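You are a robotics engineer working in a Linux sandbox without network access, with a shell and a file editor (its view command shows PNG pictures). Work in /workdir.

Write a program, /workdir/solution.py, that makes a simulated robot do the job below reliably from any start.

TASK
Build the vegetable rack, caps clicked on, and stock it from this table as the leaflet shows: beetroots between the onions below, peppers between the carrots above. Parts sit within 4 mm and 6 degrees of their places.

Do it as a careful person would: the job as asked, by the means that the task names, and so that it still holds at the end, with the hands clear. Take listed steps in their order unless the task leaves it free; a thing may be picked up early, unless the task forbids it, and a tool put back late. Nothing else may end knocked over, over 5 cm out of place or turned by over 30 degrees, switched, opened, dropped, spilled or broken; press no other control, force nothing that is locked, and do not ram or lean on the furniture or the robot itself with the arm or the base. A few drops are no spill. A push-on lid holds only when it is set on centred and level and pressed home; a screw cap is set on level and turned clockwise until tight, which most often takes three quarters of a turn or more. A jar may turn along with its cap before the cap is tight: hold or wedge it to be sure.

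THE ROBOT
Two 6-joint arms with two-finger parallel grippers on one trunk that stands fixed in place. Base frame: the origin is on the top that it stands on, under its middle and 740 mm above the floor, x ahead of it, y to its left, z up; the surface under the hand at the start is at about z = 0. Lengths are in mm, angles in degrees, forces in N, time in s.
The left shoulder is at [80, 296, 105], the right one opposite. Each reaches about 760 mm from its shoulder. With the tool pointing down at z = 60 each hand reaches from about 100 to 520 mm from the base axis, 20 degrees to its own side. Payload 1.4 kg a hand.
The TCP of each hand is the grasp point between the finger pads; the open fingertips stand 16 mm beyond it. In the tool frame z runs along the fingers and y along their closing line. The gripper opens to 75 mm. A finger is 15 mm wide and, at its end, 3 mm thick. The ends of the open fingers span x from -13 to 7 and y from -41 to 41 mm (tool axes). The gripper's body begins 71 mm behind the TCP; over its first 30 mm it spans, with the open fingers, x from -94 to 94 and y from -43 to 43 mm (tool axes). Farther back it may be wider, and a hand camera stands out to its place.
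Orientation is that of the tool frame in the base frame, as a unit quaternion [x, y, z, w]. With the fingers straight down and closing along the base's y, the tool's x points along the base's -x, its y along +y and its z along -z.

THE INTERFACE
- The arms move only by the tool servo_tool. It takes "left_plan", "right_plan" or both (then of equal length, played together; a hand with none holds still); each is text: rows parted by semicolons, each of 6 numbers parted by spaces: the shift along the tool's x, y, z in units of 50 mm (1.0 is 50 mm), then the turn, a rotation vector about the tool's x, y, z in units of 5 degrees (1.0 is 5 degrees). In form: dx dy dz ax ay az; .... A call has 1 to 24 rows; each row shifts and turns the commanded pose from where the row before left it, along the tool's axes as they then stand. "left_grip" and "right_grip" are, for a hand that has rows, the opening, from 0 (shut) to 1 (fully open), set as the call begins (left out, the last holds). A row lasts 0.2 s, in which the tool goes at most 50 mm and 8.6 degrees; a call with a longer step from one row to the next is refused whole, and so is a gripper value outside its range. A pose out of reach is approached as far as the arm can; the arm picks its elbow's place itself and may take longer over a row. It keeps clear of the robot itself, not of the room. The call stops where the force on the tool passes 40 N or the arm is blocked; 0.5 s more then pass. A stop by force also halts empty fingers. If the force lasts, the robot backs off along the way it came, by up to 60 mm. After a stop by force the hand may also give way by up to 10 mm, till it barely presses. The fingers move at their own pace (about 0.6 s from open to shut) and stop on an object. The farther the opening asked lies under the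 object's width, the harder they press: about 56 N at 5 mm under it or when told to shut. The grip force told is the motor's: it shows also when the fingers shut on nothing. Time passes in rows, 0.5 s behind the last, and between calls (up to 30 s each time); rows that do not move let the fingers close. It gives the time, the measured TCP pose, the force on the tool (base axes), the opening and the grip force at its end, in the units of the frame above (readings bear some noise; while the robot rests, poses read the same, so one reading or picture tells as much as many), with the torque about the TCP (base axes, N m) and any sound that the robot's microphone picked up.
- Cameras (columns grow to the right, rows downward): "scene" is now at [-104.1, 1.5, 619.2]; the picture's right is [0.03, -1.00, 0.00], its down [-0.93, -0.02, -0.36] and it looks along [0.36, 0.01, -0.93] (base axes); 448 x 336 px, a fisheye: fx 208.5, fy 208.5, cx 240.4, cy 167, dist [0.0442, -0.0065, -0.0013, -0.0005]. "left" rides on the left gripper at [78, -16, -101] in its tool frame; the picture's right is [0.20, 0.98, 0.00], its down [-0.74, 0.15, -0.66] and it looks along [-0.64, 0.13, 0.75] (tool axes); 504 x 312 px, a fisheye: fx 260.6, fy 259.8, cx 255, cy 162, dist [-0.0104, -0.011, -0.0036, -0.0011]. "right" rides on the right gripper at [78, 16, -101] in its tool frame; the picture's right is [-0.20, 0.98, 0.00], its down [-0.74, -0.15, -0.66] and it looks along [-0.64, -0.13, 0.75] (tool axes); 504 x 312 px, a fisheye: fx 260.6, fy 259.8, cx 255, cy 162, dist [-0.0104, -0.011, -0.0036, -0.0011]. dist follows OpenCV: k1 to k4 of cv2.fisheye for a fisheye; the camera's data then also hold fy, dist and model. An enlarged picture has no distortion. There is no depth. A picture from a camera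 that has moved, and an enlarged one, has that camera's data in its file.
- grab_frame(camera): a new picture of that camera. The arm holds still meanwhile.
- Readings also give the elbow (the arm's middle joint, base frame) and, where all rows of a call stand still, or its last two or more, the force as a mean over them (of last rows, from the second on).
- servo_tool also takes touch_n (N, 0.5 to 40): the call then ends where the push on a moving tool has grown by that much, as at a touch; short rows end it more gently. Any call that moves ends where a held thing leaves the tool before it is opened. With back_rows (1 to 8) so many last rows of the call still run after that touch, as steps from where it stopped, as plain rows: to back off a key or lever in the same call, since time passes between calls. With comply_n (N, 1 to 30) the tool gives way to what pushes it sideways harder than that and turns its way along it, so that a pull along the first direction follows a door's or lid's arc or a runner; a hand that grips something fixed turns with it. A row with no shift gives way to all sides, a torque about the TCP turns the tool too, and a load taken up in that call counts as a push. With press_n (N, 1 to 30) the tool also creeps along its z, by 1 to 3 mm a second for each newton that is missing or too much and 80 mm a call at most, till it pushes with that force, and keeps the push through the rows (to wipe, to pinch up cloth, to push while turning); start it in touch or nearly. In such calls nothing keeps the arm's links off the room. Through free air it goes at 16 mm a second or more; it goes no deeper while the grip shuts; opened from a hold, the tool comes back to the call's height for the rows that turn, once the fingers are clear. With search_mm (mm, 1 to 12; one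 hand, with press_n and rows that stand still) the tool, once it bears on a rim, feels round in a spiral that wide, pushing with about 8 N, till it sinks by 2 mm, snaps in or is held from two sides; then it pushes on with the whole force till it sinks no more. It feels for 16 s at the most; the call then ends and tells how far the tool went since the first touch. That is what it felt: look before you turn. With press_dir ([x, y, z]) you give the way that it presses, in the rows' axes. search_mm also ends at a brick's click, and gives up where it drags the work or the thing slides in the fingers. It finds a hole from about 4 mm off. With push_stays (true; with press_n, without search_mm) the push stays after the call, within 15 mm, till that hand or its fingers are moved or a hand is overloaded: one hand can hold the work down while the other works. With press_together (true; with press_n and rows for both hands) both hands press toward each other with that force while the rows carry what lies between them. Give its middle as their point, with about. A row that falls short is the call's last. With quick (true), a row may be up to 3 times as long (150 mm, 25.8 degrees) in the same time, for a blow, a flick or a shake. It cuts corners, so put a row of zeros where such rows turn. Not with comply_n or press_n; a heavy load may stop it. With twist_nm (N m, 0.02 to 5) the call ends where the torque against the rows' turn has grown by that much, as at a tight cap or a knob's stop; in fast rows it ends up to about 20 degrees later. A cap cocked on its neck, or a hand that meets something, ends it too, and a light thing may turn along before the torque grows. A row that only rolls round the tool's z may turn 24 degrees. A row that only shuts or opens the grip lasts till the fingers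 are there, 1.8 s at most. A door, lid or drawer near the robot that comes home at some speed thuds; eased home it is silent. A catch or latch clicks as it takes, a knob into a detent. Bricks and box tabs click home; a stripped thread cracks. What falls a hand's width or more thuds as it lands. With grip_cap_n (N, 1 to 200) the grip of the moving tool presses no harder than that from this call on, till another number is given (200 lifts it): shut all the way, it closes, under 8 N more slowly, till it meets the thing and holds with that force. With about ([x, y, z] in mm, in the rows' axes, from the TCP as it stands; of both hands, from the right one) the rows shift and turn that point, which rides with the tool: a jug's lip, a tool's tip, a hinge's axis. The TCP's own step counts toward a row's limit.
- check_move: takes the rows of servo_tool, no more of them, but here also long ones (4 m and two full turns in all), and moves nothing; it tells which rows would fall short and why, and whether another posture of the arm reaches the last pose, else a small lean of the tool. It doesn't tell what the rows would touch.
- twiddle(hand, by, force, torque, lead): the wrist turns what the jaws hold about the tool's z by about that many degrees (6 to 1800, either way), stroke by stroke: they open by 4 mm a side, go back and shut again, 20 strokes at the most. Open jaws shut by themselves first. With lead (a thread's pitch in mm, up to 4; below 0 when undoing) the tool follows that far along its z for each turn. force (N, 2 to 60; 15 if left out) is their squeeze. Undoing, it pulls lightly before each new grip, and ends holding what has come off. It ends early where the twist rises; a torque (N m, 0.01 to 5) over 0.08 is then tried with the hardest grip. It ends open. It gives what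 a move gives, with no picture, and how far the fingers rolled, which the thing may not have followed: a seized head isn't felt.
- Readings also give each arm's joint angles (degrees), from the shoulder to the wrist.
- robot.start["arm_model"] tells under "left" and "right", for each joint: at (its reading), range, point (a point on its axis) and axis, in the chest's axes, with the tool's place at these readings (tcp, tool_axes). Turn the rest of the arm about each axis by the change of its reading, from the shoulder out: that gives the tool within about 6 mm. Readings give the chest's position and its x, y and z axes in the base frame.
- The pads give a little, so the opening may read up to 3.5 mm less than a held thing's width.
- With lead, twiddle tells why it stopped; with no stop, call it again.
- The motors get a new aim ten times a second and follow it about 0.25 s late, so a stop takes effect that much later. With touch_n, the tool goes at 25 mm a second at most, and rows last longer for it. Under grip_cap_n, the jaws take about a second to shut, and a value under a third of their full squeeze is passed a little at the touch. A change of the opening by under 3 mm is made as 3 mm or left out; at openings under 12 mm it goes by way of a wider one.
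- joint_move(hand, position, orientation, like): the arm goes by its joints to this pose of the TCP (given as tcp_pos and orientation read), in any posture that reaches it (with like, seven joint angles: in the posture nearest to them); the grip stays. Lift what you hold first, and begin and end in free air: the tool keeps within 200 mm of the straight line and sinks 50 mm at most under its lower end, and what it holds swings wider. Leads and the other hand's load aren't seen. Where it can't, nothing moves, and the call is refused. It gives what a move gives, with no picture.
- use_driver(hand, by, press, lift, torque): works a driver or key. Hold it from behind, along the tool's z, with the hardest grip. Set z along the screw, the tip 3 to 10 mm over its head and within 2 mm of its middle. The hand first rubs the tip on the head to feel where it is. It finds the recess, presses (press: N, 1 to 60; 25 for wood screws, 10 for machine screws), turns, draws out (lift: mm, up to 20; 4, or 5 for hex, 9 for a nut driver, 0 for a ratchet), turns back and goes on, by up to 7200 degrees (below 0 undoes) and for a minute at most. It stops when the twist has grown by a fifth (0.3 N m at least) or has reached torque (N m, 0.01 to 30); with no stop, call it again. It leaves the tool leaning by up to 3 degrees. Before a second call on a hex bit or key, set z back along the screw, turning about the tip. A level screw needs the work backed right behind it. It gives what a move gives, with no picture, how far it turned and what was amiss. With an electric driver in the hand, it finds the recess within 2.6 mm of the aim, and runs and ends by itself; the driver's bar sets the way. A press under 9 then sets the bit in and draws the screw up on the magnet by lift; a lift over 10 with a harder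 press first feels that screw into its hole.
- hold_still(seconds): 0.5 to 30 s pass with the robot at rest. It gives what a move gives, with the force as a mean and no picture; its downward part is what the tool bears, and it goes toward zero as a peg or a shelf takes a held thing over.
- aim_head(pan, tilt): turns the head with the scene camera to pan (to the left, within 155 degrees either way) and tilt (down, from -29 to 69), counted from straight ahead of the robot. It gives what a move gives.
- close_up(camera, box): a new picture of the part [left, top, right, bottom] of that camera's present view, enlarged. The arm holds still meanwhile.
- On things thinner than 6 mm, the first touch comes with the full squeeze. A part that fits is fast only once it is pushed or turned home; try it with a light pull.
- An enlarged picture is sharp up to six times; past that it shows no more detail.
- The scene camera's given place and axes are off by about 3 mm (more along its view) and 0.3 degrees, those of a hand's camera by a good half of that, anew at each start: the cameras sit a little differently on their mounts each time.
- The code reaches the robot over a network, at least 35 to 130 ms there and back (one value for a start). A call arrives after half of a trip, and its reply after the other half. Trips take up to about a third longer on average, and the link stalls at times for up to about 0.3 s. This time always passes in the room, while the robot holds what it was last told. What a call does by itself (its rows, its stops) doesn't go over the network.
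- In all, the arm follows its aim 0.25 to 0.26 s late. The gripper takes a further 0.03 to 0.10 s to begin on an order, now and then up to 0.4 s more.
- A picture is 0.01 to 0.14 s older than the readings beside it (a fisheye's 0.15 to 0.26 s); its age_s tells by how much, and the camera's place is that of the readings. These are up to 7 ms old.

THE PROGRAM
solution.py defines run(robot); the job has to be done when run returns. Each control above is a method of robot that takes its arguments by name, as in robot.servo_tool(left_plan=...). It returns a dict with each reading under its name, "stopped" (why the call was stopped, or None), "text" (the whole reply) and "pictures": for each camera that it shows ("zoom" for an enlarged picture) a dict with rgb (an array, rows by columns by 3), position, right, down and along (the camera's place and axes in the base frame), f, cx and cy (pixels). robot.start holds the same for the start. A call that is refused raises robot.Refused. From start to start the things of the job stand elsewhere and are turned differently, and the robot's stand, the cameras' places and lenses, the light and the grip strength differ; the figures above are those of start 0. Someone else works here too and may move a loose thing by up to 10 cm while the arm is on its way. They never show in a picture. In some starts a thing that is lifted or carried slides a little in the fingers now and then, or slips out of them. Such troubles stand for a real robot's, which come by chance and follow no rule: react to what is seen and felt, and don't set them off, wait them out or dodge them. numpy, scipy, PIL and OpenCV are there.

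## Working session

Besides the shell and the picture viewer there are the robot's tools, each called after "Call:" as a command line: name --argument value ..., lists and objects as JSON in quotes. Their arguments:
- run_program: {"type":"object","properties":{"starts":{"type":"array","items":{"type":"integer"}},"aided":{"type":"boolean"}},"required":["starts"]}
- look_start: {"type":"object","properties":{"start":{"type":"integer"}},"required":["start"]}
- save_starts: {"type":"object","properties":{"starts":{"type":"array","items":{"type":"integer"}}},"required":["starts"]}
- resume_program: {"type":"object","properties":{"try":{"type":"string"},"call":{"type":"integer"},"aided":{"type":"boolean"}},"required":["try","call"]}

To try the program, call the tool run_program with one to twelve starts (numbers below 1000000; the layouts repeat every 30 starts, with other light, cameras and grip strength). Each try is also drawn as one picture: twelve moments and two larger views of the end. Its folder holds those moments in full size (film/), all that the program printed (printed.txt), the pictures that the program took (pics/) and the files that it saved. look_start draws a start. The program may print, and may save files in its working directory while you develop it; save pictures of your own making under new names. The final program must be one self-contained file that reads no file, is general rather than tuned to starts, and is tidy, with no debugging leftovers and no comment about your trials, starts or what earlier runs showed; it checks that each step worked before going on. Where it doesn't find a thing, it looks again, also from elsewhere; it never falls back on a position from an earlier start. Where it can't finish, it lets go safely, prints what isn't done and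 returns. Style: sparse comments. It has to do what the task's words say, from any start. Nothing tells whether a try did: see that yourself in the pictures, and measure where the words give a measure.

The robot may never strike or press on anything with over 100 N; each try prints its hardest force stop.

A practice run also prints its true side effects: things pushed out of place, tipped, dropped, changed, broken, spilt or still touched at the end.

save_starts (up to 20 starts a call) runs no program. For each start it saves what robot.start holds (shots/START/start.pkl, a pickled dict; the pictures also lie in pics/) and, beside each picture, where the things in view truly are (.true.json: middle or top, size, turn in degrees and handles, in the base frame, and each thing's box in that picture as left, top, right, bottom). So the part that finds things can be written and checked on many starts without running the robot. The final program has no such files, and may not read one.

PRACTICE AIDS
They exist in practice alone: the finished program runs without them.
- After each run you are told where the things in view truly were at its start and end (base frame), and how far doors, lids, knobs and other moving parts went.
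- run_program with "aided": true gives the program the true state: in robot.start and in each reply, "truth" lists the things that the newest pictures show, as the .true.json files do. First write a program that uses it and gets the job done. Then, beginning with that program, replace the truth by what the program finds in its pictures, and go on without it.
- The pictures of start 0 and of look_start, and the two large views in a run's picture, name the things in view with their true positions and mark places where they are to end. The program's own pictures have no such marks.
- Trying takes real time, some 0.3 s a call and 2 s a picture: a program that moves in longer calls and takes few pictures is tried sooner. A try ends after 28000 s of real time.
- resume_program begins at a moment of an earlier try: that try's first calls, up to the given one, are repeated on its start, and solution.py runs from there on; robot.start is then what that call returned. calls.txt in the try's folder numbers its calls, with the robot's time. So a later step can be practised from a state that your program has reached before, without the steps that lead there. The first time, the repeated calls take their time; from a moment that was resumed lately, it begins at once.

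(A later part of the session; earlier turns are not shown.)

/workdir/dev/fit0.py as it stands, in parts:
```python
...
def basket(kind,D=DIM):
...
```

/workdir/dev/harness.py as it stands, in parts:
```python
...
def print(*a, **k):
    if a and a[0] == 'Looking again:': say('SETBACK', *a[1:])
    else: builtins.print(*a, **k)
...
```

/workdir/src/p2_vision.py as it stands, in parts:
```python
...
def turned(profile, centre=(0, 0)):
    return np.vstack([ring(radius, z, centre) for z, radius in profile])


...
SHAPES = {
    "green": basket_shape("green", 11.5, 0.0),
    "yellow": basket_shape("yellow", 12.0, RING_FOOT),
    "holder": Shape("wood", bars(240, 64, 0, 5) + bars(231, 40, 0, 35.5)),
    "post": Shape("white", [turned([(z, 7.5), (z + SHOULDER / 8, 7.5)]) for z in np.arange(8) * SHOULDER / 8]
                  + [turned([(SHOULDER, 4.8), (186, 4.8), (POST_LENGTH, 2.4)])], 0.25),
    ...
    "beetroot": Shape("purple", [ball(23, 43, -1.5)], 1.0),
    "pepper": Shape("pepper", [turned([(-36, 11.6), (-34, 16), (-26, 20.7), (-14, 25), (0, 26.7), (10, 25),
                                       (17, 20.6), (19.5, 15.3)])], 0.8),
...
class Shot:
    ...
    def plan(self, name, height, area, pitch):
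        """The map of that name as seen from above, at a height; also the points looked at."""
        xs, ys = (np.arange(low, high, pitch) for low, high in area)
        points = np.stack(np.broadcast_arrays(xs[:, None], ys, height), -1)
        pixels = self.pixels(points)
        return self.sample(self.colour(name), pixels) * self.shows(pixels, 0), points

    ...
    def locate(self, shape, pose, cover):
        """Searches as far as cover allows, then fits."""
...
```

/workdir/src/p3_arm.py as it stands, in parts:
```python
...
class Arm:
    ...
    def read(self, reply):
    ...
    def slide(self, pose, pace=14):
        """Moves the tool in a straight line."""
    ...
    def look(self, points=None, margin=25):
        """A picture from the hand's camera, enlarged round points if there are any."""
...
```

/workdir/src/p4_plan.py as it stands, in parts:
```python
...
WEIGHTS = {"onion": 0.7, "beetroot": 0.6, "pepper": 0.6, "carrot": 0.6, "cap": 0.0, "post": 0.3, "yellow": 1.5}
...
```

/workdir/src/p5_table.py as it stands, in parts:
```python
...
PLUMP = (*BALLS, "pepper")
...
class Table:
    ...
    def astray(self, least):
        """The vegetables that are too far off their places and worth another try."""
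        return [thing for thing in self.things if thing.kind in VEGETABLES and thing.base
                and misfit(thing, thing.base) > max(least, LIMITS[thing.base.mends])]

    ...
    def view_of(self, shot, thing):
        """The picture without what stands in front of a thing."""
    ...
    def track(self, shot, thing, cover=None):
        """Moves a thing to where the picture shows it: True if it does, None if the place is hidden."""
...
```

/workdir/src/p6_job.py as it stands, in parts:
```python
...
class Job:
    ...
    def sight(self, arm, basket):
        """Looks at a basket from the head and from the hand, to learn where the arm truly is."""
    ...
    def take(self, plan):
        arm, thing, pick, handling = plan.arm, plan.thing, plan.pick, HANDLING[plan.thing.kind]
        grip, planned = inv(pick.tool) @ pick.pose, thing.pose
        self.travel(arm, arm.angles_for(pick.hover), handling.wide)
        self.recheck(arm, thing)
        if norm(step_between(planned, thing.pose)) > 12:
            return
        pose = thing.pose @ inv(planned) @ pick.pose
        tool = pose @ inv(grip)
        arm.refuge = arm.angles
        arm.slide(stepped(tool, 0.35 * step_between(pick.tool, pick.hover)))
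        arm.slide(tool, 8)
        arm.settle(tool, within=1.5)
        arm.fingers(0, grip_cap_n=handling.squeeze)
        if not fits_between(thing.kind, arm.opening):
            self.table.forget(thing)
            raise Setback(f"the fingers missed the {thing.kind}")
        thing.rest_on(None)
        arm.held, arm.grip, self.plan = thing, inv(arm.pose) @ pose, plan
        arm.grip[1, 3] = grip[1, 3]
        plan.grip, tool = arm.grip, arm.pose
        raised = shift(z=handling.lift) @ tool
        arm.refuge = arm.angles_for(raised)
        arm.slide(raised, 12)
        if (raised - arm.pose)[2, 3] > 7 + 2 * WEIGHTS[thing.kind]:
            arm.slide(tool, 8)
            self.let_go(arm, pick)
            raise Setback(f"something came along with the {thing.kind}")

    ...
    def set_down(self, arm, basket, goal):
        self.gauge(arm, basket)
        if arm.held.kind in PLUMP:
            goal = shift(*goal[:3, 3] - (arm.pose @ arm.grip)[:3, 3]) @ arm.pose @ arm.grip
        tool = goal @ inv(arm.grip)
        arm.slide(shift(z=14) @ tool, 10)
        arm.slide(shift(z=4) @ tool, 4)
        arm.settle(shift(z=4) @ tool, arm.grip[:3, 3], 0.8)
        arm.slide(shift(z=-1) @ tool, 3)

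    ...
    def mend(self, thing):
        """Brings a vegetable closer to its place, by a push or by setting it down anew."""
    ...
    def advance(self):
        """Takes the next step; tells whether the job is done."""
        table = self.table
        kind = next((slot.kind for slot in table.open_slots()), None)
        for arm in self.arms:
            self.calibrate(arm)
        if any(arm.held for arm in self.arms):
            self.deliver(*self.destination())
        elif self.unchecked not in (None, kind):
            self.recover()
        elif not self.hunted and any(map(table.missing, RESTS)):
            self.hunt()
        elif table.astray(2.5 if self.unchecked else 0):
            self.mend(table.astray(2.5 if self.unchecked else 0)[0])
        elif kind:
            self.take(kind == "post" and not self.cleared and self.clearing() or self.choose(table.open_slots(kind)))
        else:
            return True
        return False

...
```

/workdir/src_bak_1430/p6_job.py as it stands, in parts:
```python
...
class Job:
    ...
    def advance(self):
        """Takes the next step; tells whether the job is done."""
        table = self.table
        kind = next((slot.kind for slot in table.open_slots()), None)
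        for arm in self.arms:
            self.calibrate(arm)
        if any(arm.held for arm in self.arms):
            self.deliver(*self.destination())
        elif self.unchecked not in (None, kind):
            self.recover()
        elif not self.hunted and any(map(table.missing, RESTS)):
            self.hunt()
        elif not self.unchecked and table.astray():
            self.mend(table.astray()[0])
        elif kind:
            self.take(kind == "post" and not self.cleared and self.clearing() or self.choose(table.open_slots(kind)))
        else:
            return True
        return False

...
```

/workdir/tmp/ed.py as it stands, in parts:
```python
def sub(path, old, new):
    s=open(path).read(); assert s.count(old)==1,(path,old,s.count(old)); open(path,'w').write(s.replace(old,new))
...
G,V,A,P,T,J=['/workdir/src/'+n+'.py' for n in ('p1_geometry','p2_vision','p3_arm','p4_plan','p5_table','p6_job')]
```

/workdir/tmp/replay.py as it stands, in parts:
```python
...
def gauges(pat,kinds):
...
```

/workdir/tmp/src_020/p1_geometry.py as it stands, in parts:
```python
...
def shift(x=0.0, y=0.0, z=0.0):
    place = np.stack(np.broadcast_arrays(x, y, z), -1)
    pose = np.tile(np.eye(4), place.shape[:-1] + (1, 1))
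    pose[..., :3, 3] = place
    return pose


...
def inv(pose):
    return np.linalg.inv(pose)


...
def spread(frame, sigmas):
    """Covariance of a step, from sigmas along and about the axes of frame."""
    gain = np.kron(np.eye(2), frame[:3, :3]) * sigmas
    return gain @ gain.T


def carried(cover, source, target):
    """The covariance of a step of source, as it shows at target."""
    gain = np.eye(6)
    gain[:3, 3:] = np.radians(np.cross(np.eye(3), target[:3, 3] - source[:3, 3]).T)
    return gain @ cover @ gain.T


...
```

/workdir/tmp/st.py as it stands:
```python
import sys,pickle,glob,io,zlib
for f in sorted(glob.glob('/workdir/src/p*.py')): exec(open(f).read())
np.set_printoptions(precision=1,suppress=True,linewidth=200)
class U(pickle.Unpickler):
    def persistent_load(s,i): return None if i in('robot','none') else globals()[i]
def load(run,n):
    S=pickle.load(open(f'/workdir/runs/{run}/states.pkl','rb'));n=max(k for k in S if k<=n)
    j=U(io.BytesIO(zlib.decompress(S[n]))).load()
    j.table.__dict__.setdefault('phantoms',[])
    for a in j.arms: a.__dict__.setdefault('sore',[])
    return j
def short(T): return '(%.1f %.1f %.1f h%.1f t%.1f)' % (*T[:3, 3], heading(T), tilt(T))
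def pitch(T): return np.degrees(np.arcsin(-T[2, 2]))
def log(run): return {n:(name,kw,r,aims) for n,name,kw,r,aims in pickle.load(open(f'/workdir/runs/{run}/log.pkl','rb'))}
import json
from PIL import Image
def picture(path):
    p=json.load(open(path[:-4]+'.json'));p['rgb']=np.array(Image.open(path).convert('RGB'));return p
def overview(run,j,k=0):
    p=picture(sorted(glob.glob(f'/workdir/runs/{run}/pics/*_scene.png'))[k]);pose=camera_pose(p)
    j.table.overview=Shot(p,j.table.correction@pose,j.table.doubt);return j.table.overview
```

```bash
cd /workdir; cat src/p4_plan.py; cat tmp/replay.py tmp/pp.py tmp/ed.py
```

```text
# ---------------------------------------------------------------- planning

WEIGHTS = {"onion": 0.7, "beetroot": 0.6, "pepper": 0.6, "carrot": 0.6, "cap": 0.0, "post": 0.3, "yellow": 1.5}


def solid(pose, half=(0, 0, 0), radius=0.0):
    """A box with rounded edges; it may be as thin as a rod or a ball."""
    return pose, half, radius


def rod(a, b, radius):
    axis = np.subtract(b, a)
    pose = shift(*np.add(a, b) / 2) @ turn("z", np.degrees(np.arctan2(axis[1], axis[0])))
    return solid(pose @ turn("y", np.degrees(np.arctan2(norm(axis[:2]), axis[2]))), (0, 0, norm(axis) / 2), radius)


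def basket_solids(lug_foot):
    a, b, _ = basket_wall(31, 1)
    solids = [solid(shift(z=FLOOR / 2), (a - 4, b - 4, FLOOR / 2))]
    for side in range(4):
        along, out = (b, a) if side % 2 else (a, b)
        solids.append(solid(turn("z", 90 * side) @ shift(0, out, 31) @ turn("x", -5.65), (along - 4, 0, 29), 2.2))
    for x, y in LUGS:
        solids.append(solid(shift(x, y, (lug_foot + RIM) / 2), (8, 8, (RIM - lug_foot) / 2 - 4), 4))
        solids.append(solid(shift(np.sign(x) * (a - 3), np.sign(y) * (b - 3), 31), (0, 0, 26), 5))
    return solids


SOLIDS = {
    "green": basket_solids(0),
    "yellow": basket_solids(RING_FOOT),
    "holder": [solid(shift(z=18), (117, 22, 18)), solid(shift(z=3), (120, 32, 3))],
    "tray": [solid(shift(z=2), (150, 126, 2))] + [solid(turn("z", 90 * side) @ shift(0, out, 8), (along, 3, 4), 4)
                                                 for side, (along, out) in enumerate(((152, 130), (130, 152)) * 2)],
    "post": [rod((0, 0, 7), (0, 0, SHOULDER - 5), 7.5), rod((0, 0, SHOULDER), (0, 0, POST_LENGTH - 4), 4.8)],
    "cap": [solid(shift(z=9), (5, 5, 3), 6)],
    "onion": [solid(shift(), radius=26), rod((0, 0, 0), (0, 0, 27), 6)],
    "beetroot": [solid(shift(), radius=24)],
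    "pepper": [rod((0, 0, -10), (0, 0, -2), 26.5), rod((0, 0, 0), (0, 0, 33), 6)],
    "carrot": [rod((-0.5, -2.5, 0), (-2, 0, 60), 14.6), rod((4.5, -0.5, -65), (0, -3, -10), 10.5)],
}
LOADS = {
    "yellow": np.vstack([balls(9, span(100, 25), span(66, 22), [9]), balls(11, LUGS[::2, 0], LUGS[:2, 1], [54]),
                         np.insert(rounded_loop(110, 75, 14, 55)[::2], 3, 9, axis=1)]),
    "post": bead_line((0, 0, 7), (0, 0, POST_LENGTH - 6), 8, 14),
    "cap": balls(12, [0], [0], [10]),
    "onion": balls(26, [0], [0], [0]),
    "beetroot": balls(24, [0], [0], [0]),
    "pepper": balls(26, [0], [0], (-11, 0)),
    "carrot": CARROT[1:8, [1, 2, 0, 3]] + (0, 0, 0, 1),
}


class Thing:
    """A thing of the job, or a slot for one. If it has a base, it rides on that."""

    def __init__(self, kind, local=None, base=None, score=1.0):
        self.kind, self.local, self.base, self.score = kind, local, base, score
        self.tries, self.mends, self.allowance = 0, 0, np.zeros(3)

    @property
    def pose(self):
        return self.local if self.base is None else self.base.pose @ self.local

    @pose.setter
    def pose(self, pose):
        self.local = pose if self.base is None else inv(self.base.pose) @ pose

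    @property
    def place(self):
        return self.pose[:3, 3]

    @property
    def points(self):
        return apply(self.pose, SHAPES[self.kind].points)

    def rest_on(self, base):
        pose, self.base = self.pose, base
        self.pose = pose

    def solids(self):
        return [(self.pose @ pose, half, radius) for pose, half, radius in SOLIDS[self.kind]]


class Space:
    """What an arm has to keep clear of, and from where the head watches."""

    def __init__(self, solids, eye=None):
        self.eye = eye
        poses, halves, radii = zip(*solids)
        back = inv(np.array(poses)).astype(np.float32)
        self.axes, self.origins = back[:, :3, :3].transpose(2, 1, 0).reshape(3, -1), back[:, :3, 3].T
        self.halves, self.radii = np.array(halves, np.float32).T, np.array(radii, np.float32)

    def gaps(self, centres, radii):
        """Least gap from each set of balls to each solid."""
        result = []
        for part in np.array_split(centres.astype(np.float32), len(centres) // 40 + 1):
            local = (part.reshape(-1, 3) @ self.axes).reshape(part.shape + (len(self.radii),))
            beyond = np.abs(local + self.origins) - self.halves
            gap = np.sqrt((np.maximum(beyond, 0) ** 2).sum(2)) + np.minimum(beyond.max(2), 0)
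            result.append((gap - np.float32(radii)[:, None]).min(1) - self.radii)
        return np.vstack(result)

    def sight_gap(self, eyes, points):
        share = np.linspace(0.02, 1, 50)[:, None]
        lines = points[..., None, :] + share * (eyes - points)[..., None, :]
        return self.gaps(lines.reshape(-1, len(share), 3), np.zeros(len(share))).min(1)


def sweep(arm, angles, opening, load=None):
    """Centres and radii of the balls of an arm and its load, and the gap between its own parts."""
    groups = arm.body(angles, opening)
    if load is not None:
        groups.append((apply(arm.pose_at(angles), load[:, :3]), load[:, 3]))
    near, near_radii = (np.concatenate(part, axis) for part, axis in zip(zip(*groups[:3]), (1, 0)))
    far, far_radii = (np.concatenate(part, axis) for part, axis in zip(zip(groups[7], *groups[10:]), (1, 0)))
    own = norm(far[:, :, None] - near[:, None], axis=-1) - far_radii[:, None] - near_radii
    centres, radii = (np.concatenate(part, axis) for part, axis in zip(zip(*groups), (1, 0)))
    foot = norm(centres[:, len(near_radii):] - arm.foot[:3, 3] - (0, 0, 70), axis=-1) - radii[len(near_radii):] - 75
    return centres, radii, 3 * np.minimum(own.min((1, 2)) - 8, foot.min(1) - 12)


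def load_of(kind, grip):
    return np.c_[apply(grip, LOADS[kind][:, :3]), LOADS[kind][:, 3]]


def clearance(arm, space, angles, opening, load=None):
    centres, radii, own = sweep(arm, angles, opening, load)
    return np.minimum(space.gaps(centres, radii).min(1), own)


def strain(arm, space, poses, opening, costs, weight=1.0, ample=14.0):
    """Adds to costs what speaks against each tool pose: joints near their ends and narrow gaps."""
    costs = np.array(costs, float)
    live = np.flatnonzero(np.isfinite(costs))
    angles = arm.angles_for(poses[live])
    leeway = arm.leeway(angles)
    wrist = chain(arm.side, np.nan_to_num(angles))[2]
    good = (leeway > 2.5) & (norm(wrist[:, :2, 3], axis=1) > 70) & (angles[:, 2] > 25)
    costs[live[~good]] = np.inf
    live, angles = live[good], angles[good]
    if len(live):
        centres, radii, own = sweep(arm, angles, opening)
        gaps = np.c_[space.gaps(centres, radii), own]
        awkward = 2 * ramp(leeway[good], 10, 2) ** 2 + 0.3 * ((angles[:, 4] - 90) / 45) ** 2
        awkward += 2 * ramp(distance(poses[live], arm.foot), 480, 750) ** 2 + 4 * ramp(angles[:, 2], 55, 25) ** 2
        awkward += sum(2.5 * np.exp(-(norm(angles - sore, axis=1) / 18) ** 2) for sore in arm.sore)
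        narrow = 4 * (np.maximum(1 - gaps / ample, 0) ** 4).sum(1)
        costs[live] += np.where(gaps.min(1) < 0.3, np.inf, weight * (awkward + narrow))
    return costs


def screening(arm, eye, tools, opening, points):
    """For each tool pose, the share of its points that the arm hides from the eye."""
    centres, radii, _ = sweep(arm, arm.angles_for(tools), opening)
    rays = unit(points - eye)
    along = np.minimum((centres - eye) @ np.swapaxes(rays, 1, 2), norm(points - eye, axis=-1)[:, None])
    gaps = norm((centres - eye)[:, :, None] - along[..., None] * rays[:, None], axis=-1) - radii[:, None]
    return ramp(gaps.min(1), 9, 0).mean(1)


class Router:
    """Finds ways for an arm with its load, as lists of joint angles."""

    def __init__(self, arm, space, opening, rng):
        self.arm, self.space, self.opening, self.rng = arm, space, opening, rng
        self.load = load_of(arm.held.kind, arm.grip) if arm.held else None

    def gaps(self, angles):
        return clearance(self.arm, self.space, angles, self.opening, self.load) - (0 if self.arm.views else 25)

    def way_out(self, angles):
        """From a narrow place to where there is room, in short steps through the widest gap."""
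        arm, rng = self.arm, self.rng
        ways, ranks, gaps = angles[None, None], np.zeros(1), self.gaps(angles[None])
        for stride in (12, 16, 20, 25, 30, 30, 35, 35, 35):
            if gaps[0] > 30:
                break
            parents = rng.integers(len(ways), size=400)
            spins = rng.normal(size=(400, 3)) * rng.uniform(size=(400, 1)) ** 2 / 6
            steps = stride * np.c_[unit(rng.normal(size=(400, 3)) + (0, 0, 0.5)), spins]
            trials = arm.angles_for(stepped(arm.pose_at(ways[parents, -1]), steps))
            good = (arm.leeway(trials) > 3) & (trials[:, 2] > 20)
            if not good.any():
                break
            parents, trials = parents[good], trials[good]
            gaps = np.minimum(self.gaps(trials), 35)
            ranks = 0.5 * ranks[parents] + gaps + 0.15 * distance(arm.pose_at(trials), arm.pose_at(angles))
            best = np.argsort(-ranks)[:30]
            for share in (0.33, 0.67):
                between = self.gaps(trials[best] + share * (ways[parents[best], -1] - trials[best]))
                ranks[best] += 2 * np.minimum(between - gaps[best], 0)
            best = best[np.argsort(-ranks[best])[:8]]
            ways = np.concatenate([ways[parents[best]], trials[best, None]], 1)
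            ranks, gaps = ranks[best], gaps[best]
        return list(ways[0])

    def way_between(self, start, goal, margin, count):
        """A way through random postures that keeps a margin, less of it near its ends; or None."""
        arm, rng, ends = self.arm, self.rng, np.array([start, goal])
        end_gaps, end_centres = self.gaps(ends), sweep(arm, ends, self.opening, self.load)[0]

        def clear(angles):
            centres = sweep(arm, angles, self.opening, self.load)[0]
            away = norm(centres[:, None] - end_centres, axis=-1).max(-1)
            needed = np.minimum(margin, (end_gaps - 1.5 + 0.12 * away).min(1))
            wrist = turn("z", arm.side * angles[:, 0]) @ chain(arm.side, angles)[2]
            return (self.gaps(angles) >= needed) & (wrist[:, 0, 3] > 45)

        def length(a, b):
            return norm((a - b) * (7, 7, 6, 4, 3, 2), axis=-1)

        line = start + np.clip(rng.uniform(-0.4, 1.4, (count, 1)), 0, 1) * (goal - start)
        line[:, 1:] += rng.uniform(size=(count, 1)) ** 3 * (PARK - line)[:, 1:]
        noise = rng.normal(size=(count, 6)) * (10, 16, 18, 8, 6, 10) * rng.uniform(0.2, 0.7 + count / 600, (count, 1))
        noise[:, 3] -= noise[:, 1] + noise[:, 2] + np.abs(noise[:, 3])
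        lifts = arm.angles_for(shift(z=np.array([25, 50, 90, 140])) @ arm.pose_at(ends)[:, None])
        nodes = np.vstack([*lifts, line + noise, PARK])
        nodes[:, 3] = np.minimum(nodes[:, 3], HIGH[3] - 6)
        nodes = nodes[arm.leeway(nodes) > 3]
        nodes = np.vstack([ends, nodes[clear(nodes)]])
        lengths = length(nodes[:, None], nodes)
        weights, checked = lengths + lengths ** 2 / 3000 + 60, set()
        for _ in range(count * count // 700):
            before = dijkstra(weights, indices=1, return_predecessors=True)[1]
            path = [0]
            while path[-1] > -1 and path[-1] != 1:
                path.append(before[path[-1]])
            if path[-1] != 1:
                break
            for a, b in zip(path, path[1:]):
                if (a, b) not in checked:
                    between = np.linspace(nodes[a], nodes[b], int(lengths[a, b] / 12) + 3)[1:-1]
                    fine = clear(between)
                    if not fine.all():
                        weights[a, b] = weights[b, a] = 0
                        weights[length(nodes, between[~fine][0]) < 40] *= 1.15
                        break
                    checked.add((a, b))
            else:
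                return list(nodes[path[1:-1]])
        return None

    def route(self, goal):
        out, back = [self.arm.angles], [goal]
        for margin, count in ((30, 200), (30, 350), (18, 450), (18, 650), (9, 800), (6, 1000)):
            middle = self.way_between(out[-1], back[-1], margin, count)
            if middle is not None:
                return out[1:] + middle + back[::-1]
            out, back = self.way_out(out[0]), self.way_out(goal)
        self.arm.sore.append(goal)
        raise Setback("no free way")


class Handling:
    """How a kind of thing is held: tool poses in its own frame with their costs, openings and squeeze.

    The loaded hand comes and goes straight up and down, by lift where it takes the thing and by drop at its place.
    """

    def __init__(self, grips, costs, width, wide, loose, squeeze, lift, drop, turns=np.arange(0, 360, 10)):
        self.grips, self.costs, self.turns = grips, costs, turn("z", turns)
        self.width, self.wide, self.loose, self.squeeze = width, wide, loose, squeeze
        self.lift, self.drop = lift, drop


def round_handling(width, height, leans):
    pitch, lean = grid(np.arange(40, 141, 10), leans).T
    grips = shift(z=height) @ facing(0, pitch, lean) @ shift(1, 0, -6)
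    costs = ((pitch - 85) / 35) ** 2 + (lean / 22) ** 2
    return Handling(grips, costs, width, width + 17, width + 9, 22, 45, 45)


def post_handling():
    pitch = np.r_[np.arange(15, 86, 5), np.arange(95, 166, 10)]
    height = np.maximum(POST_LENGTH - 48 / np.sin(np.radians(pitch)), 105)
    costs = ((pitch - 70) / 40) ** 2
    return Handling(shift(z=height) @ facing(0, pitch) @ shift(2, 0, -2), costs, 15, 42, 30, 200, 45, 64)


def cap_handling():
    pitch = np.arange(40, 141, 5)
    tip = 16 * np.sin(np.radians(pitch)) + np.where(pitch < 90, 7, -6) * np.cos(np.radians(pitch))
    back = (tip + 2.5 - 11) / np.sin(np.radians(pitch))
    grips = shift(z=11) @ facing(0, pitch) @ shift(z=-back)
    return Handling(grips, ((pitch - 90) / 28) ** 2, 22, 42, 32, 200, 40, 26)


def on_carrot(along, half=8):
    """A level frame in a carrot, halfway between two of its sections."""
    a, b = (np.array([np.interp(along + end, CARROT[:, 0], CARROT[:, k]) for k in (1, 2)]) for end in (-half, half))
    return shift(*(a + b) / 2, along) @ turn("x", np.degrees(a[1] - b[1]) / (2 * half)) @ turn("y", -90)


def carrot_handling():
    pitch, bearing, along, lean = grid(np.arange(45, 136, 7.5), (0, 180), span(40, 20), span(17, 8.5)).T
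    grips = on_carrot(along) @ shift(z=1) @ turn("x", lean) @ facing(bearing, pitch) @ shift(1, 0, -10)
    return Handling(grips, ((pitch - 85) / 35) ** 2 + ((along - 15) / 50) ** 2, 26, 46, 34, 22, 32, 45, (0,))


def carrot_pushes():
    """Tool poses with the straight edges of both fingers against a carrot's side, their tips just off the floor."""
    pitch, side = grid(np.arange(50, 91, 2.5), (-1, 1)).T
    depth = 16 - (9.5 + 13.5 * np.cos(np.radians(pitch))) / np.sin(np.radians(pitch))
    return on_carrot(12, 35) @ facing(-92.4 * side, pitch) @ shift(-20.4, 0, -depth)


def basket_handling():
    pitch, flip, along, side = grid(np.arange(40, 141, 5), (0, 180), (-25, -12, 0, 12, 25), (0, 90, 180, 270)).T
    short = side % 180 > 0
    wall = turn("z", side) @ shift(0, np.where(short, *basket_wall(50, 0.7)[:2]), 50) @ turn("x", -5.65)
    grips = wall @ shift(x=along) @ facing(flip, pitch)
    return Handling(grips, ((pitch - 90) / 35) ** 2 + (along / 18) ** 2 + short, 3, 34, 22, 200, 40, 42, (0,))


HANDLING = {
    "onion": round_handling(51, 0, (-30, -15, 0, 15, 30)),
    "beetroot": round_handling(46, 0, (-30, -15, 0, 15, 30)),
    "pepper": round_handling(52, 2, (0,)),
    "carrot": carrot_handling(),
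    "cap": cap_handling(),
    "post": post_handling(),
    "yellow": basket_handling(),
}
PUSHES, PUSH_OPENING = carrot_pushes(), 68
# Points of the fitted parts that the head should see as they go home.
WATCHED = {"post": grid([0], [0], (-14, 0, 40, 80)), "cap": grid([0], [0], (-12, 2)), "yellow": np.c_[LUGS, [RIM] * 4]}


def fits_between(kind, opening):
    width = HANDLING[kind].width
    return abs(opening - width) < 0.2 * width + 3


class Visit:
    """The hand at a thing: the thing's pose, the tool's pose on it, and where the empty hand waits."""

    def __init__(self, pose, tool, hover, cost):
        self.pose, self.tool, self.hover, self.cost = pose, tool, hover, cost


def visits(arm, space, kind, poses, grips, opening, rise, costs, placing=False):
    """For each grip the best visit to a thing that is at one of the poses; costs go by grip and pose."""
    handling = HANDLING[kind]
    costs = np.repeat(np.broadcast_to(costs, (len(grips), len(poses))), len(handling.turns))
    poses = (poses[:, None] @ handling.turns).reshape(-1, 4, 4)
    tools = (poses @ grips[:, None]).reshape(-1, 4, 4)
    costs = np.where(arm.leeway(arm.angles_for(shift(z=rise) @ tools)) > 2.5, costs, np.inf)
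    costs = strain(arm, space, tools, opening, costs)
    live = np.flatnonzero(np.isfinite(costs))
    if placing and kind in WATCHED and len(live):
        points = apply(shift(z=rise) @ poses[live % len(poses)], WATCHED[kind])
        costs[live] += 2.5 * screening(arm, space.eye, shift(z=rise) @ tools[live], opening, points)
        if kind == "cap":
            costs[live] += 5 * ramp(arm.leeway(arm.pressing(arm.angles_for(tools[live]), 22)), 2, -8)
    table = costs.reshape(len(grips), -1)
    table[table > np.sort(table)[:, :6].max(1, keepdims=True)] = np.inf
    for share in (0, 0.5, 1):
        costs = strain(arm, space, shift(z=share * rise) @ tools, handling.width, costs, weight=0.25)
    ways = [tools @ shift(z=-65), shift(z=65) @ tools, shift(z=40) @ tools @ shift(z=-35)]
    options = np.array([costs + extra for extra in (0, 0.3, 0.15)])
    for k, way in enumerate(ways):
        for share in (0.3, 0.6, 1):
            options[k] = strain(arm, space, tools + share * (way - tools), opening, options[k], weight=0.2)
    best = options.min(0).reshape(len(grips), -1).argmin(1)
    result = []
    for k, index in enumerate(best):
        n = k * len(poses) + index
        way = options[:, n].argmin()
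        result.append(Visit(poses[index], tools[n], ways[way][n], options[way, n]))
    return result


def picks(arm, space, thing):
    handling = HANDLING[thing.kind]
    return visits(arm, space, thing.kind, thing.pose[None], handling.grips, handling.wide, handling.lift,
                  handling.costs[:, None])


def places(arm, space, kind, goals, grips, costs):
    handling = HANDLING[kind]
    return visits(arm, space, kind, goals, grips, handling.loose, handling.drop, costs, placing=True)
exec(open('/workdir/tmp/st.py').read())
import re,os,collections
num=lambda s:np.array([float(x) for x in re.findall(r'-?\d+\.?\d*',s)])
class Fake:
    def __init__(s,run,n):
        calls=[int(l.split()[0]) for l in open(f'/workdir/runs/{run}/calls.txt') if 'grab_frame' in l or 'close_up' in l]
        pics=sorted((p for p in glob.glob(f'/workdir/runs/{run}/pics/*.png') if not os.path.basename(p).startswith('000')),key=lambda p:int(os.path.basename(p).split('_')[0]))
        s.map=dict(zip(calls,pics));s.n=n
    def grab_frame(s,camera,box=None):
        s.n+=1;p=picture(s.map[s.n]);return {'pictures':{camera:p,'zoom':p}}
    close_up=grab_frame
def attach(run,j,n):
    r=Fake(run,n);overview(run,j,1);j.robot=j.table.robot=r
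    for a in j.arms:a.robot=r
    return r
def gauges(pat,kinds):
    for f in sorted(glob.glob('/workdir/runs/%s/log.txt'%pat)):
        run=f.split('/')[-2];LG=None
        for l in open(f):
            if 'TAKE' in l: kind=l.split()[4]
            m=re.search(r'^\[(\d+) .*gauge \((.*?)\) grip moved (\[.*?\]) TRUE \((\[.*?\]), array\((\[.*?\])\), (.*?), (\d+)\) \(array\((\[.*?\])\)',l)
            if m and kind in kinds and np.abs(num(m[5])).max()<15:
                LG=LG or log(run);n=int(m[1]);j=load(run,n)
                if not j.plan.slot.base: continue
                arm=j.plan.arm;arm.read(LG[n-4][2]);attach(run,j,n-4)
                yield run,n,j,arm,num(m[4])-num(m[8]),float(m[6]),int(m[7])
def surveys(pat,kinds):
    for f in sorted(glob.glob('/workdir/runs/%s/log.txt'%pat)):
        run=f.split('/')[-2];fits=[];seen=set()
        for l in open(f):
            if 'RECOVER' in l: fits=[]
            m=re.search(r'^\[(\d+) .*fit (\w+) cam448 m[\d.]+ \((.*?)\)',l)
            if m: fits.append((int(m[1]),m[2],num(m[3])[:3]))
            m=re.search(r'^\[(\d+) .*?\]    (onion|beetroot|carrot|pepper) \((.*?)\) [\d.]+ placed (\[.*?\]) misfit [\d.]+ TRUE \(array\((\[.*?\])\), (.*?),',l)
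            if m and m[2] in kinds and np.abs(num(m[5])).max()<15 and (m[2],m[5]) not in seen:
                c=[x for x in fits if x[1]==m[2] and norm(x[2]-num(m[3])[:3])<0.2]
                if not c: continue
                seen.add((m[2],m[5]));j=load(run,int(m[1]));attach(run,j,c[0][0]-1)
                t=min((t for t in j.table.things if t.kind==m[2]),key=lambda t:norm(t.place-c[0][2]))
                if t.base: yield run,c[0][0],j,t,num(m[5]),float(m[6])
exec(open('/workdir/tmp/replay.py').read())
P0=[(-36, 11.6), (-34, 16), (-26, 20.7), (-14, 25), (0, 26.7), (10, 25),(17, 20.6), (19.5, 15.3)]
V={'old':P0,
 'long':[(-38.5, 11.6), (-36.5, 16), (-27.5, 20.7), (-14, 25), (0, 26.7), (10, 25),(17, 20.6), (19.5, 15.3)],
 'up':[(-38.5, 11.6), (-36.5, 16), (-28, 20.7), (-16, 25), (-2, 26.7), (8, 25),(15, 20.6), (17.5, 15.3)],
}
V={k:V[k] for k in sys.argv[1:]}
for name,p in V.items():
    SHAPES['pepper']=Shape('pepper',[turned(p)],0.8);G=[];S=[]
    for run,n,j,arm,true,yaw,t in gauges('024*',['pepper']):
        b=j.plan.slot.base;j.sight(arm,b);j.gauge(arm,b);e=true-(arm.pose@arm.grip)[:3,3]
        d=arm.pose[:3,2];R=turn('z',-np.degrees(np.arctan2(d[1],d[0])))[:3,:3];G.append(R@e)
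    for run,n,j,t,true,yaw in surveys('024*',['pepper']):
        j.table.watch(t);S.append(np.r_[t.base.pose[:3,:3]@(true-t.local[:3,3]),yaw])
    G=np.array(G);S=np.array(S);np.set_printoptions(precision=2)
    print(name,'gauge',len(G),G.mean(0),G.std(0),'survey',len(S),S.mean(0)[:2],S.std(0)[:2],flush=True)
def sub(path, old, new):
    s=open(path).read(); assert s.count(old)==1,(path,old,s.count(old)); open(path,'w').write(s.replace(old,new))
def between(path,a,b,new):
    s=open(path).read(); assert s.count(a)==1,(path,a,s.count(a)); i=s.index(a); j=s.index(b,i) if b else len(s); open(path,'w').write(s[:i]+new+s[j:])
G,V,A,P,T,J=['/workdir/src/'+n+'.py' for n in ('p1_geometry','p2_vision','p3_arm','p4_plan','p5_table','p6_job')]
```

```bash
cd /workdir; tail -n 8 src/p3_arm.py; sed -n 1,116p src/p5_table.py; cat tmp/acc.py; cat dev/full.py; cat build.sh
```

```text
        if points is None:
            picture = self.robot.grab_frame(camera=self.name)["pictures"][self.name]
        else:
            picture = self.robot.close_up(camera=self.name, box=self.lens.box(points, margin))["pictures"]["zoom"]
        self.raw = solve(self.side, inv(self.nominal_foot) @ camera_pose(picture) @ inv(self.mount))
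        rates, noise = self.camera_slopes(self.raw)
        shot = Shot(picture, self.camera_at(self.raw, self.errors), noise + rates @ self.error_cover @ rates.T)
        return shot.without(self.hulls(1.5)[-2:])


# ------------------------------------------------------------------- table

HEAD = {"pan": -6, "tilt": 56}
TABLE_AREA = ((0, 700), (-900, 660))
SEAT, CAP_GAP = 12.0, 1.5
FLAT = np.diag([4, 4, 0.15, 0.03, 0.03, 2.0]) ** 2
BALLS = ("onion", "beetroot")
PLUMP = (*BALLS, "pepper")
VEGETABLES = (*PLUMP, "carrot")

# The leaflet, step by step: what goes where in which basket.
LEAFLET = [
    ("onion", "green", [shift(x, y, FLOOR + 25) for x, y in grid((-73, 73), (-34, 34))]),
    ("beetroot", "green", [shift(0, y, FLOOR + 23) for y in (-34, 34)]),
    ("post", "green", [shift(x, y, SEAT) for x, y in LUGS]),
    ("yellow", "green", [shift(z=SEAT + SHOULDER - RING_FOOT)]),
    ("cap", "yellow", [shift(x, y, RIM + CAP_GAP) for x, y in LUGS]),
    ("carrot", "yellow", [shift(0, y, FLOOR + 14) @ turn("y", 90) for y in (-50, 50)]),
    ("pepper", "yellow", [shift(x, 0, FLOOR + 38) for x in (-44, 44)]),
]
COUNTS = {kind: len(poses) for kind, _, poses in LEAFLET}
LIMITS = (0.7, 0.75, 0.85, 0.95, 1.1, np.inf)  # The misfit that is let pass after so many corrections.
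SEATED = {"post": (0.7, 0.7, 3, 0.5, 0.5, 0.01), "yellow": (2, 2, 2, 0.7, 0.7, 1), "cap": (1.5, 1.5, 3, 2, 2, 0.01)}


def freedom(thing):
    """The covariance of how a resting thing may lie off its known pose."""
    if thing.base is not None and thing.kind in SEATED:
        return np.diag(SEATED[thing.kind]) ** 2
    if thing.kind in ("green", "yellow", "holder"):
        return FLAT
    if thing.kind == "post" and tilt(thing.pose) < 45:
        return np.diag([3, 3, 2.5, 0.3, 0.3, 0.01]) ** 2
    return np.diag([5, 5, 0.4, 0.3, 0.3, 4 if abs(thing.pose[2, 2]) < 0.7 else 0.01]) ** 2


def misfit(thing, slot):
    """How far a thing is from a slot, as a share of what is allowed."""
    local = inv(slot.pose) @ thing.pose
    lean = abs(np.degrees(np.arcsin(local[1, 2]))) if thing.kind == "carrot" else tilt(local)
    off = norm(local[:3, 3] * (1, 1, 0.5 if thing.kind in SEATED else 1))
    return max(off / 4, 0 if thing.kind in BALLS else lean / 6)


def gap_between(thing, other):
    load = LOADS[thing.kind]
    return Space(other.solids()).gaps(apply(thing.pose, load[:, :3])[None], load[:, 3]).min()


class Table:
    """What is known to be on the table, and the head's camera that watches it."""

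    def __init__(self, robot, arms):
        self.robot, self.arms = robot, arms
        self.correction, self.doubt = None, np.diag([0.25, 0.25, 0.25, 0.02, 0.02, 0.02]) ** 2
        self.green, self.yellow, self.holder = Thing("green"), Thing("yellow"), Thing("holder")
        self.tray = self.overview = None
        self.parts, self.room, self.phantoms = [self.yellow], [], []
        baskets = {"green": self.green, "yellow": self.yellow}
        self.slots = [Thing(kind, pose, baskets[basket]) for kind, basket, poses in LEAFLET for pose in poses]

    @property
    def things(self):
        held = [arm.held for arm in self.arms]
        return [thing for thing in (self.green, self.holder, *self.parts) if thing not in held]

    @property
    def stacked(self):
        return self.yellow.base is not None

    def loose(self, kind):
        return [thing for thing in self.things if thing.kind == kind and thing.base is None]

    def missing(self, kind):
        return COUNTS[kind] - sum(thing.kind == kind for thing in self.parts)

    def open_slots(self, kind=None):
        filled = [thing.base for thing in self.parts]
        return [slot for slot in self.slots if slot not in filled and kind in (None, slot.kind)]

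    def forget(self, thing):
        thing.rest_on(None)
        if thing in self.parts[1:]:
            self.parts.remove(thing)

    def space(self, arm, *ignored):
        solids = [part for thing in self.things if thing not in ignored for part in thing.solids()]
        other = self.arms[arm is self.arms[0]]
        for centres, radii in other.body(PARK, 0)[:8]:
            solids.append(rod(centres[0], centres[-1], radii.max() + 25))
        return Space(self.room + solids + [solid(other.foot, (35, 100, 20), 5), rod(
            other.foot[:3, 3], other.foot[:3, 3] + (0, 0, 160), 60)], self.overview.eye)

    def support(self, place):
        """The basket or tray that lies under a place, if any."""
        for thing, half in ((self.yellow, (110, 75)), (self.green, (110, 75)), (self.tray, (150, 125))):
            if thing and thing.place[2] < place[2] and (abs(apply(inv(thing.pose), [place])[0, :2]) < half).all():
                return thing
        return None

    def floor_at(self, place):
        support = self.support(place)
        return support.place[2] + FLOOR if support else 0.0

    def lay(self, thing):
        """Takes a thing that was let go to lie at rest."""
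        rest, (x, y, _) = RESTS[thing.kind][0][0], thing.pose[:3, 2]
        spin = turn("z", np.degrees(np.arctan2(y, x)) * (tilt(rest) > 45))
        thing.pose = shift(*thing.place[:2], self.floor_at(thing.place + (0, 0, 10))) @ spin @ rest

    def astray(self, least):
        """The vegetables that are too far off their places and worth another try."""
        return [thing for thing in self.things if thing.kind in VEGETABLES and thing.base
                and misfit(thing, thing.base) > max(least, LIMITS[thing.base.mends])]
import re,glob,sys,numpy as np,collections
np.set_printoptions(precision=2,suppress=True)
D=collections.defaultdict(list);P=collections.defaultdict(list)
num=lambda s:np.array([float(x) for x in re.findall(r'-?\d+\.?\d*',s)])
for pat in sys.argv[1:]:
  for f in sorted(glob.glob('runs/%s/log.txt'%pat)):
    seen=set()
    for l in open(f):
        m=re.search(r'^\[(\d+) .*?\]    (onion|beetroot|carrot|pepper) \((.*?)\) [\d.]+ placed (\[.*?\]) misfit [\d.]+ TRUE \(array\((\[.*?\])\)',l)
        if m:
            k=(m[2],m[4],m[5])
            if k in seen: continue
            seen.add(k); D[m[2]].append(np.r_[num(m[4]),num(m[5])])
        m=re.search(r'PLACED (onion|beetroot|carrot|pepper) \((.*?)\) local (\[.*?\]) misfit [\d.]+ TRUE \(array\((\[.*?\])\)',l)
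        if m: P[m[1]].append(np.r_[num(m[3]),num(m[4])])
for name,T in (('survey',D),('hand',P)):
  for k,v in T.items():
    v=np.array(v); e=v[:,:3]-v[:,3:]; e=e[np.abs(e).max(1)<15]
    t=v[np.abs(v[:,3:]).max(1)<9][:,3:]
    print(name,k,len(e),'meas err mean',e.mean(0),'sd',e.std(0),'| true mean',t.mean(0),'sd',t.std(0))
SETBACKS=6
_run = run
run = harness(_run)
#!/bin/sh
# build.sh            -> final program
# build.sh dev/tN.py  -> with the development harness
cd /workdir
if [ -n "$1" ]; then cat src/p*.py dev/harness.py "$@" > solution.py; else cat src/p*.py > solution.py; fi
python3 -c "import ast;ast.parse(open('solution.py').read())" && wc -l solution.py
```

```bash
cd /workdir; cat > tmp/e1.py <<'EOF'
exec(open('tmp/ed.py').read())
sub(J,"> 7 + 2 * WEIGHTS[thing.kind]:","> 13 + 2 * WEIGHTS[thing.kind]:")
sub(J,"""        if arm.held.kind in PLUMP:
            goal = shift(*goal[:3, 3] - (arm.pose @ arm.grip)[:3, 3]) @ arm.pose @ arm.grip
""","")
sub(J,"arm.slide(shift(z=-1) @ tool, 3)","arm.slide(shift(z=-1.5) @ tool, 3)")
sub(G if 'turned([(-36, 11.6)' in open(G).read() else V,"""[(-36, 11.6), (-34, 16), (-26, 20.7), (-14, 25), (0, 26.7), (10, 25),""","""[(-38.5, 11.6), (-36.5, 16), (-27.5, 20.7), (-14, 25), (0, 26.7), (10, 25),""")
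sub(J,"""        elif self.unchecked not in (None, kind):
""","""        elif self.unchecked and (self.unchecked != kind or table.astray(2.5)):
""")
sub(J,"""        elif table.astray(2.5 if self.unchecked else 0):
            self.mend(table.astray(2.5 if self.unchecked else 0)[0])
""","""        elif not self.unchecked and table.astray():
            self.mend(table.astray()[0])
""")
sub(T,"def astray(self, least):","def astray(self, least=0):")
EOF
python3 tmp/e1.py
cat > tmp/pc.py <<'EOF'
exec(open('/workdir/tmp/replay.py').read())
np.set_printoptions(precision=1,suppress=True,linewidth=200)
def gauge(self, arm, basket, infl, keep):
    thing, tool, shot = arm.held, arm.pose, arm.look()
    thing.pose = tool @ self.plan.grip
    sigmas = (3.5, 0.7, 3.5, 1, 2.5, 1)
    cover = carried(spread(tool, sigmas), tool, thing.pose)
    cover = inv(inv(cover) + np.diag([0, 0, 1 / 2.5, 0, 0, 0]) ** 2)
    view, pose = self.table.view_of(shot, thing), thing.pose
    out=[pose]
    view.doubt = np.diag([0.5, 0.5, 0.5, 0.08, 0.08, 0.08]) ** 2
    seen, left, matched = view.locate(SHAPES[thing.kind], pose, cover)
    if matched > 0.6:
        pose, cover = seen, left
    view, doubt = self.table.view_of(shot, basket), carried(shot.doubt, shot.pose, basket.pose)
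    view.doubt = np.zeros((6, 6))
    seen, left, m2 = view.locate(SHAPES[basket.kind], basket.pose, doubt)
    if m2 > 0.5:
        pose, doubt = basket.pose @ inv(seen) @ pose, left
    out.append(pose)
    cover = cover + carried(doubt, basket.pose, pose) + np.diag([0.4, 0.4, 0.4, 0.1, 0.1, 0.1]) ** 2
    thing.pose=pose
    head=self.table.look(np.vstack([thing.points, thing.points - (0, 0, 20)]))
    for i in infl:
        thing.pose=pose
        r=self.table.track(head, thing, cover+spread(pose,(0,0,i,0,0,0)))
        out.append(thing.pose)
    return out,matched,r
R=[]
for run,n,j,arm,true,yaw,t in gauges('02[34]*',['carrot']):
    b=j.plan.slot.base
    try:
        j.sight(arm,b);out,m,r=gauge(j,arm,b,(0,1.5,3,5),0)
    except Exception as e:
        print(run,n,'fail',repr(e));continue
    e=[p[:3,:3].T@(true-p[:3,3]) for p in out]
    R.append(e);print(run,n,'%.2f'%m,r,*e,flush=True)
R=np.array(R);print(R.mean(0));print(np.sqrt((R**2).mean(0)))
EOF
OMP_NUM_THREADS=1 python3 tmp/pc.py
```

```text
023_start30 968 0.07 True [-0.5 -1.  -0.7] [ 0.9 -1.1 -2.1] [ 0.1 -0.6 -0.6] [-0.1 -0.7 -0.5] [-0.1 -0.7 -0.5] [ 0.  -0.6 -0.6]
023_start30 992 0.67 True [-1.  -1.1  4.1] [-0.8  0.8 -0.8] [-2.6  0.4  0.5] [-2.3  0.6  0.8] [-2.2  0.7  0.9] [-2.1  0.8  1. ]
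023_start32 719 1.00 True [2.3 0.5 0.8] [2.1 0.7 2.1] [1.3 1.1 0.9] [1.1 1.  0.5] [1.1 1.  0.3] [1.  1.  0.2]
023_start32 746 0.83 True [ 1.4  1.9 -0.3] [ 2.5  2.2 -0.5] [ 1.9  2.1 -0.1] [ 2.   2.2 -0. ] [2.1 2.2 0.1] [2.1 2.2 0.1]
023_start34 743 0.97 True [-0.2  0.3  0.8] [-0.5  0.2 -0. ] [-1.7 -0.2 -0.4] [-1.7 -0.2 -0.3] [-1.7 -0.3 -0.4] [-1.7 -0.2 -0.2]
023_start34 776 0.76 True [0.  0.8 1.4] [ 2.   2.  -0.5] [ 1.9  1.7 -0.2] [ 2.1  1.9 -0. ] [2.3 1.9 0. ] [2.3 1.9 0.1]
023_start39 708 0.86 True [ 0.6  2.4 -0. ] [0.3 1.5 2.2] [-1.2  1.  -0.7] [-0.9  1.1 -0.6] [-0.6  1.2 -1. ] [-0.6  1.2 -0.8]
023_start39 732 0.47 True [0.9 0.8 2.2] [0.8 1.1 2.4] [-0.3  1.2  0.5] [-0.3  1.2  0.5] [-0.3  1.3  0.5] [-0.4  1.2  0.5]
023_start45 797 0.85 True [ 1.4  3.9 -1.8] [-5.5  4.7 -4.8] [-6.4  3.9  1.6] [-6.3  3.6  5. ] [-6.5  3.4  8.7] [-6.5  3.3 13.1]
023_start45 841 0.82 True [-0.6 -0.2  1.2] [-2.4 -1.5 -1.4] [-2.5 -1.4 -1.4] [-2.5 -1.4 -1.4] [-2.5 -1.4 -1.4] [-2.5 -1.4 -1.4]
023_start48 846 0.96 True [ 0.5 -0.2  0.7] [0.1 0.4 1.5] [-1.7 -0.1 -0.8] [-1.3  0.1 -1.1] [-1.1  0.2 -1.2] [-1.   0.2 -1.3]
023_start48 874 0.54 True [-1.1  0.9  0.7] [-0.5  1.1  0. ] [-0.3  0.9 -0.5] [-0.3  0.9 -0.5] [-0.2  0.9 -0.6] [-0.2  0.9 -0.6]
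023_start48 911 0.92 True [-0.6 -0.1  1.5] [-0.7 -0.2  3.8] [-2.6 -0.  -0.2] [-2.2  0.1 -0.4] [-2.   0.1 -0.4] [-2.   0.1 -0.4]
023_start51 783 0.42 True [-0.8  1.4  1.4] [-0.8  1.3  0.7] [-0.4  1.   0.2] [-0.4  1.   0.2] [-0.4  1.   0.1] [-0.5  0.9  0.2]
023_start51 808 0.73 True [0.  0.4 4.4] [-1.2  0.6 -1.3] [ 0.6 -0.1 -1.1] [ 1.   0.  -0.9] [ 1.1  0.1 -0.8] [ 1.2  0.1 -0.8]
023_start55 824 0.84 True [-0.3 -0.3  1. ] [-0.4 -1.  -1.3] [-1.4  0.3 -0.8] [-1.4  0.3 -1. ] [-1.3  0.3 -1. ] [-1.3  0.3 -1. ]
023_start55 853 0.86 None [-0.4  0.3 -0.7] [-0.2  1.4 -0.5] [ 0.1  0.7 -0.3] [-0.2  1.4 -0.5] [-0.2  1.4 -0.5] [-0.2  1.4 -0.5]
024_start63 850 0.89 True [-0.4  1.   2.9] [-2.8  0.4  6.4] [-3.8 -0.3  5.9] [-4.4 -0.7  0.6] [-3.7 -0.3  6.7] [-3.8 -0.3  5.9]
024_start63 900 0.80 True [-0.3  0.5  2.1] [ 0.1  1.8 -1.3] [-1.   1.7 -0.6] [-0.9  1.8 -0.4] [-0.8  1.8 -0.4] [-0.8  1.9 -0.4]
024_start64 590 0.96 True [-0.8  0.5  2.3] [-0.5  0.3  1.1] [-0.8  0.1 -0.2] [-0.8  0.1 -0.6] [-0.7  0.1 -0.6] [-0.7  0.1 -0.7]
024_start64 633 0.82 True [-1.  -0.1  2. ] [-0.7  1.3 -0.5] [-0.7  0.9 -0.1] [-0.7  0.9 -0.1] [-0.7  0.9 -0.1] [-0.7  0.9 -0.1]
024_start67 713 0.74 True [-1.6 -0.2  1.3] [ 0.9 -0.2 -2. ] [-1.2 -0.3  0. ] [-1.1 -0.3  0.2] [-1.  -0.2  0.3] [-1.  -0.2  0.3]
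024_start67 756 0.78 True [-0.2 -1.8  0.7] [ 0.2  0.7 -1.6] [-0.8  0.6 -0.8] [-0.7  0.7 -0.5] [-0.6  0.8 -0.4] [-0.6  0.8 -0.4]
024_start68 701 0.95 True [0.8 1.  0.4] [0.7 0.7 2.7] [-0.2  0.6  0.6] [-0.1  0.6  0.2] [-0.1  0.6  0.1] [-0.   0.6 -0. ]
024_start68 747 0.79 True [-0.   1.5  0.3] [-0.5  1.4 -0.8] [ 1.1  0.8 -0.8] [ 1.2  0.8 -0.8] [ 1.3  0.9 -0.8] [ 1.3  0.9 -0.8]
024_start70 643 0.87 True [-0.8  1.8  0.3] [-1.   0.6  1.6] [-2.   0.1 -1.1] [-1.9  0.2 -1.4] [-1.8  0.3 -1.6] [-1.7  0.3 -1.6]
024_start70 688 0.64 True [0.6 0.6 1.7] [ 0.3  1.9 -0.4] [0.2 1.4 0.3] [0.6 1.6 0.9] [1.  1.8 1. ] [0.9 1.8 1.4]
024_start71 715 0.97 True [0.6 1.3 1.5] [-0.2  1.1  3.4] [-2.2  0.7  0.5] [-1.9  0.8  0.3] [-1.6  1.   0.1] [-1.5  1.   0. ]
024_start71 759 0.85 True [-1.8  1.2  0.9] [-0.5  1.1 -3.7] [-1.3  0.4 -1.6] [-0.7  0.6 -1.4] [-0.6  0.7 -1.3] [-0.5  0.8 -1.3]
024_start72 717 0.93 True [-0.5 -0.5  0.8] [-3.7 -0.4  7.3] [-4.4 -1.2  7. ] [-5.9 -2.3  1.2] [-4.4 -1.2  5. ] [-5.  -1.8  0.6]
024_start72 764 0.94 True [-0.4 -0.8  1.3] [0.8 0.8 1.2] [-0.6  0.1  0.2] [-0.4  0.3 -0.2] [-0.2  0.5 -0.8] [-0.   0.6 -0.9]
024_start75 724 0.99 True [-0.8 -0.6  0.5] [-0.4 -0.1  3.3] [-1.  -0.  -0.2] [-0.8  0.  -0.5] [-0.7  0.1 -0.8] [-0.6  0.1 -1. ]
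024_start75 765 0.84 True [-0.5  1.1 -1.4] [ 0.6  1.3 -2.7] [-0.3  0.1 -0.9] [ 0.5  0.5 -0.4] [ 0.9  0.8 -0.1] [1.1 0.9 0.1]
024_start81 750 0.64 True [-1.6 -1.1 -0. ] [-1.7 -0.7 -3.2] [-0.9 -0.9 -2.2] [-0.8 -0.9 -2.1] [-0.7 -0.8 -2.1] [-0.6 -0.8 -2. ]
024_start81 801 0.75 True [-0.4 -0.4  1.1] [ 0.1  1.  -0.6] [0.3 0.4 0. ] [0.8 0.7 0.2] [1.  0.8 0.3] [1.  0.8 0.5]
024_start86 669 0.80 True [ 0.8 -0.1  1.6] [-2.2 -0.1  1.7] [-0.2 -0.4 -0.8] [-0.3 -0.4 -1.3] [-0.3 -0.4 -1.5] [-0.3 -0.4 -1.6]
024_start86 718 0.66 None [-1.8 -0.3  3. ] [-2.7  0.   1.9] [-2.7  0.   1.9] [-2.7  0.   1.9] [-2.7  0.   1.9] [-2.7  0.   1.9]
[[-0.2  0.4  1.1]
 [-0.5  0.7  0.4]
 [-1.   0.4  0.1]
 [-0.9  0.5 -0.1]
 [-0.8  0.6  0.2]
 [-0.8  0.6  0.2]]
[[0.9 1.2 1.7]
 [1.6 1.3 2.6]
 [1.9 1.1 1.7]
 [2.  1.1 1.2]
 [1.9 1.1 2.2]
 [1.9 1.1 2.5]]
```

```bash
cd /workdir; sed -e 's/sigmas = (3.5, 0.7, 3.5, 1, 2.5, 1)/sigmas = eval(sys.argv[1])/' -e 's/(0,1.5,3,5),0/(0,1.5),0/' -e 's/R.append(e);print(run,n.*/R.append(e)/' -e "s/^R=np.array(R);.*/R=np.array(R);print(sys.argv[1]);print(np.c_[R.mean(0),np.sqrt((R**2).mean(0)),np.abs(R).max(0)])/" tmp/pc.py > tmp/pc2.py
(OMP_NUM_THREADS=1 python3 tmp/pc2.py '(1.5,0.7,1.5,1,1.5,1)' > tmp/o1.txt &  OMP_NUM_THREADS=1 python3 tmp/pc2.py '(0.8,0.7,0.8,0.5,1,0.5)' > tmp/o2.txt; wait); cat tmp/o1.txt tmp/o2.txt
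```

```text
(1.5,0.7,1.5,1,1.5,1)
[[-0.2  0.4  1.1  0.9  1.2  1.7  2.3  3.9  4.4]
 [-0.6  0.6  0.5  1.5  1.3  1.7  4.6  5.   4.9]
 [-0.8  0.5 -0.   1.7  1.1  0.8  5.6  3.5  2.2]
 [-0.8  0.5 -0.2  1.7  1.1  0.8  5.6  3.6  2.2]]
(0.8,0.7,0.8,0.5,1,0.5)
[[-0.2  0.4  1.1  0.9  1.2  1.7  2.3  3.9  4.4]
 [-0.4  0.6  0.8  1.2  1.2  1.5  3.6  4.1  3.1]
 [-0.5  0.7  0.2  1.2  1.   0.8  3.7  2.5  2.2]
 [-0.5  0.6  0.   1.2  1.   1.1  3.5  2.   5.2]]
```

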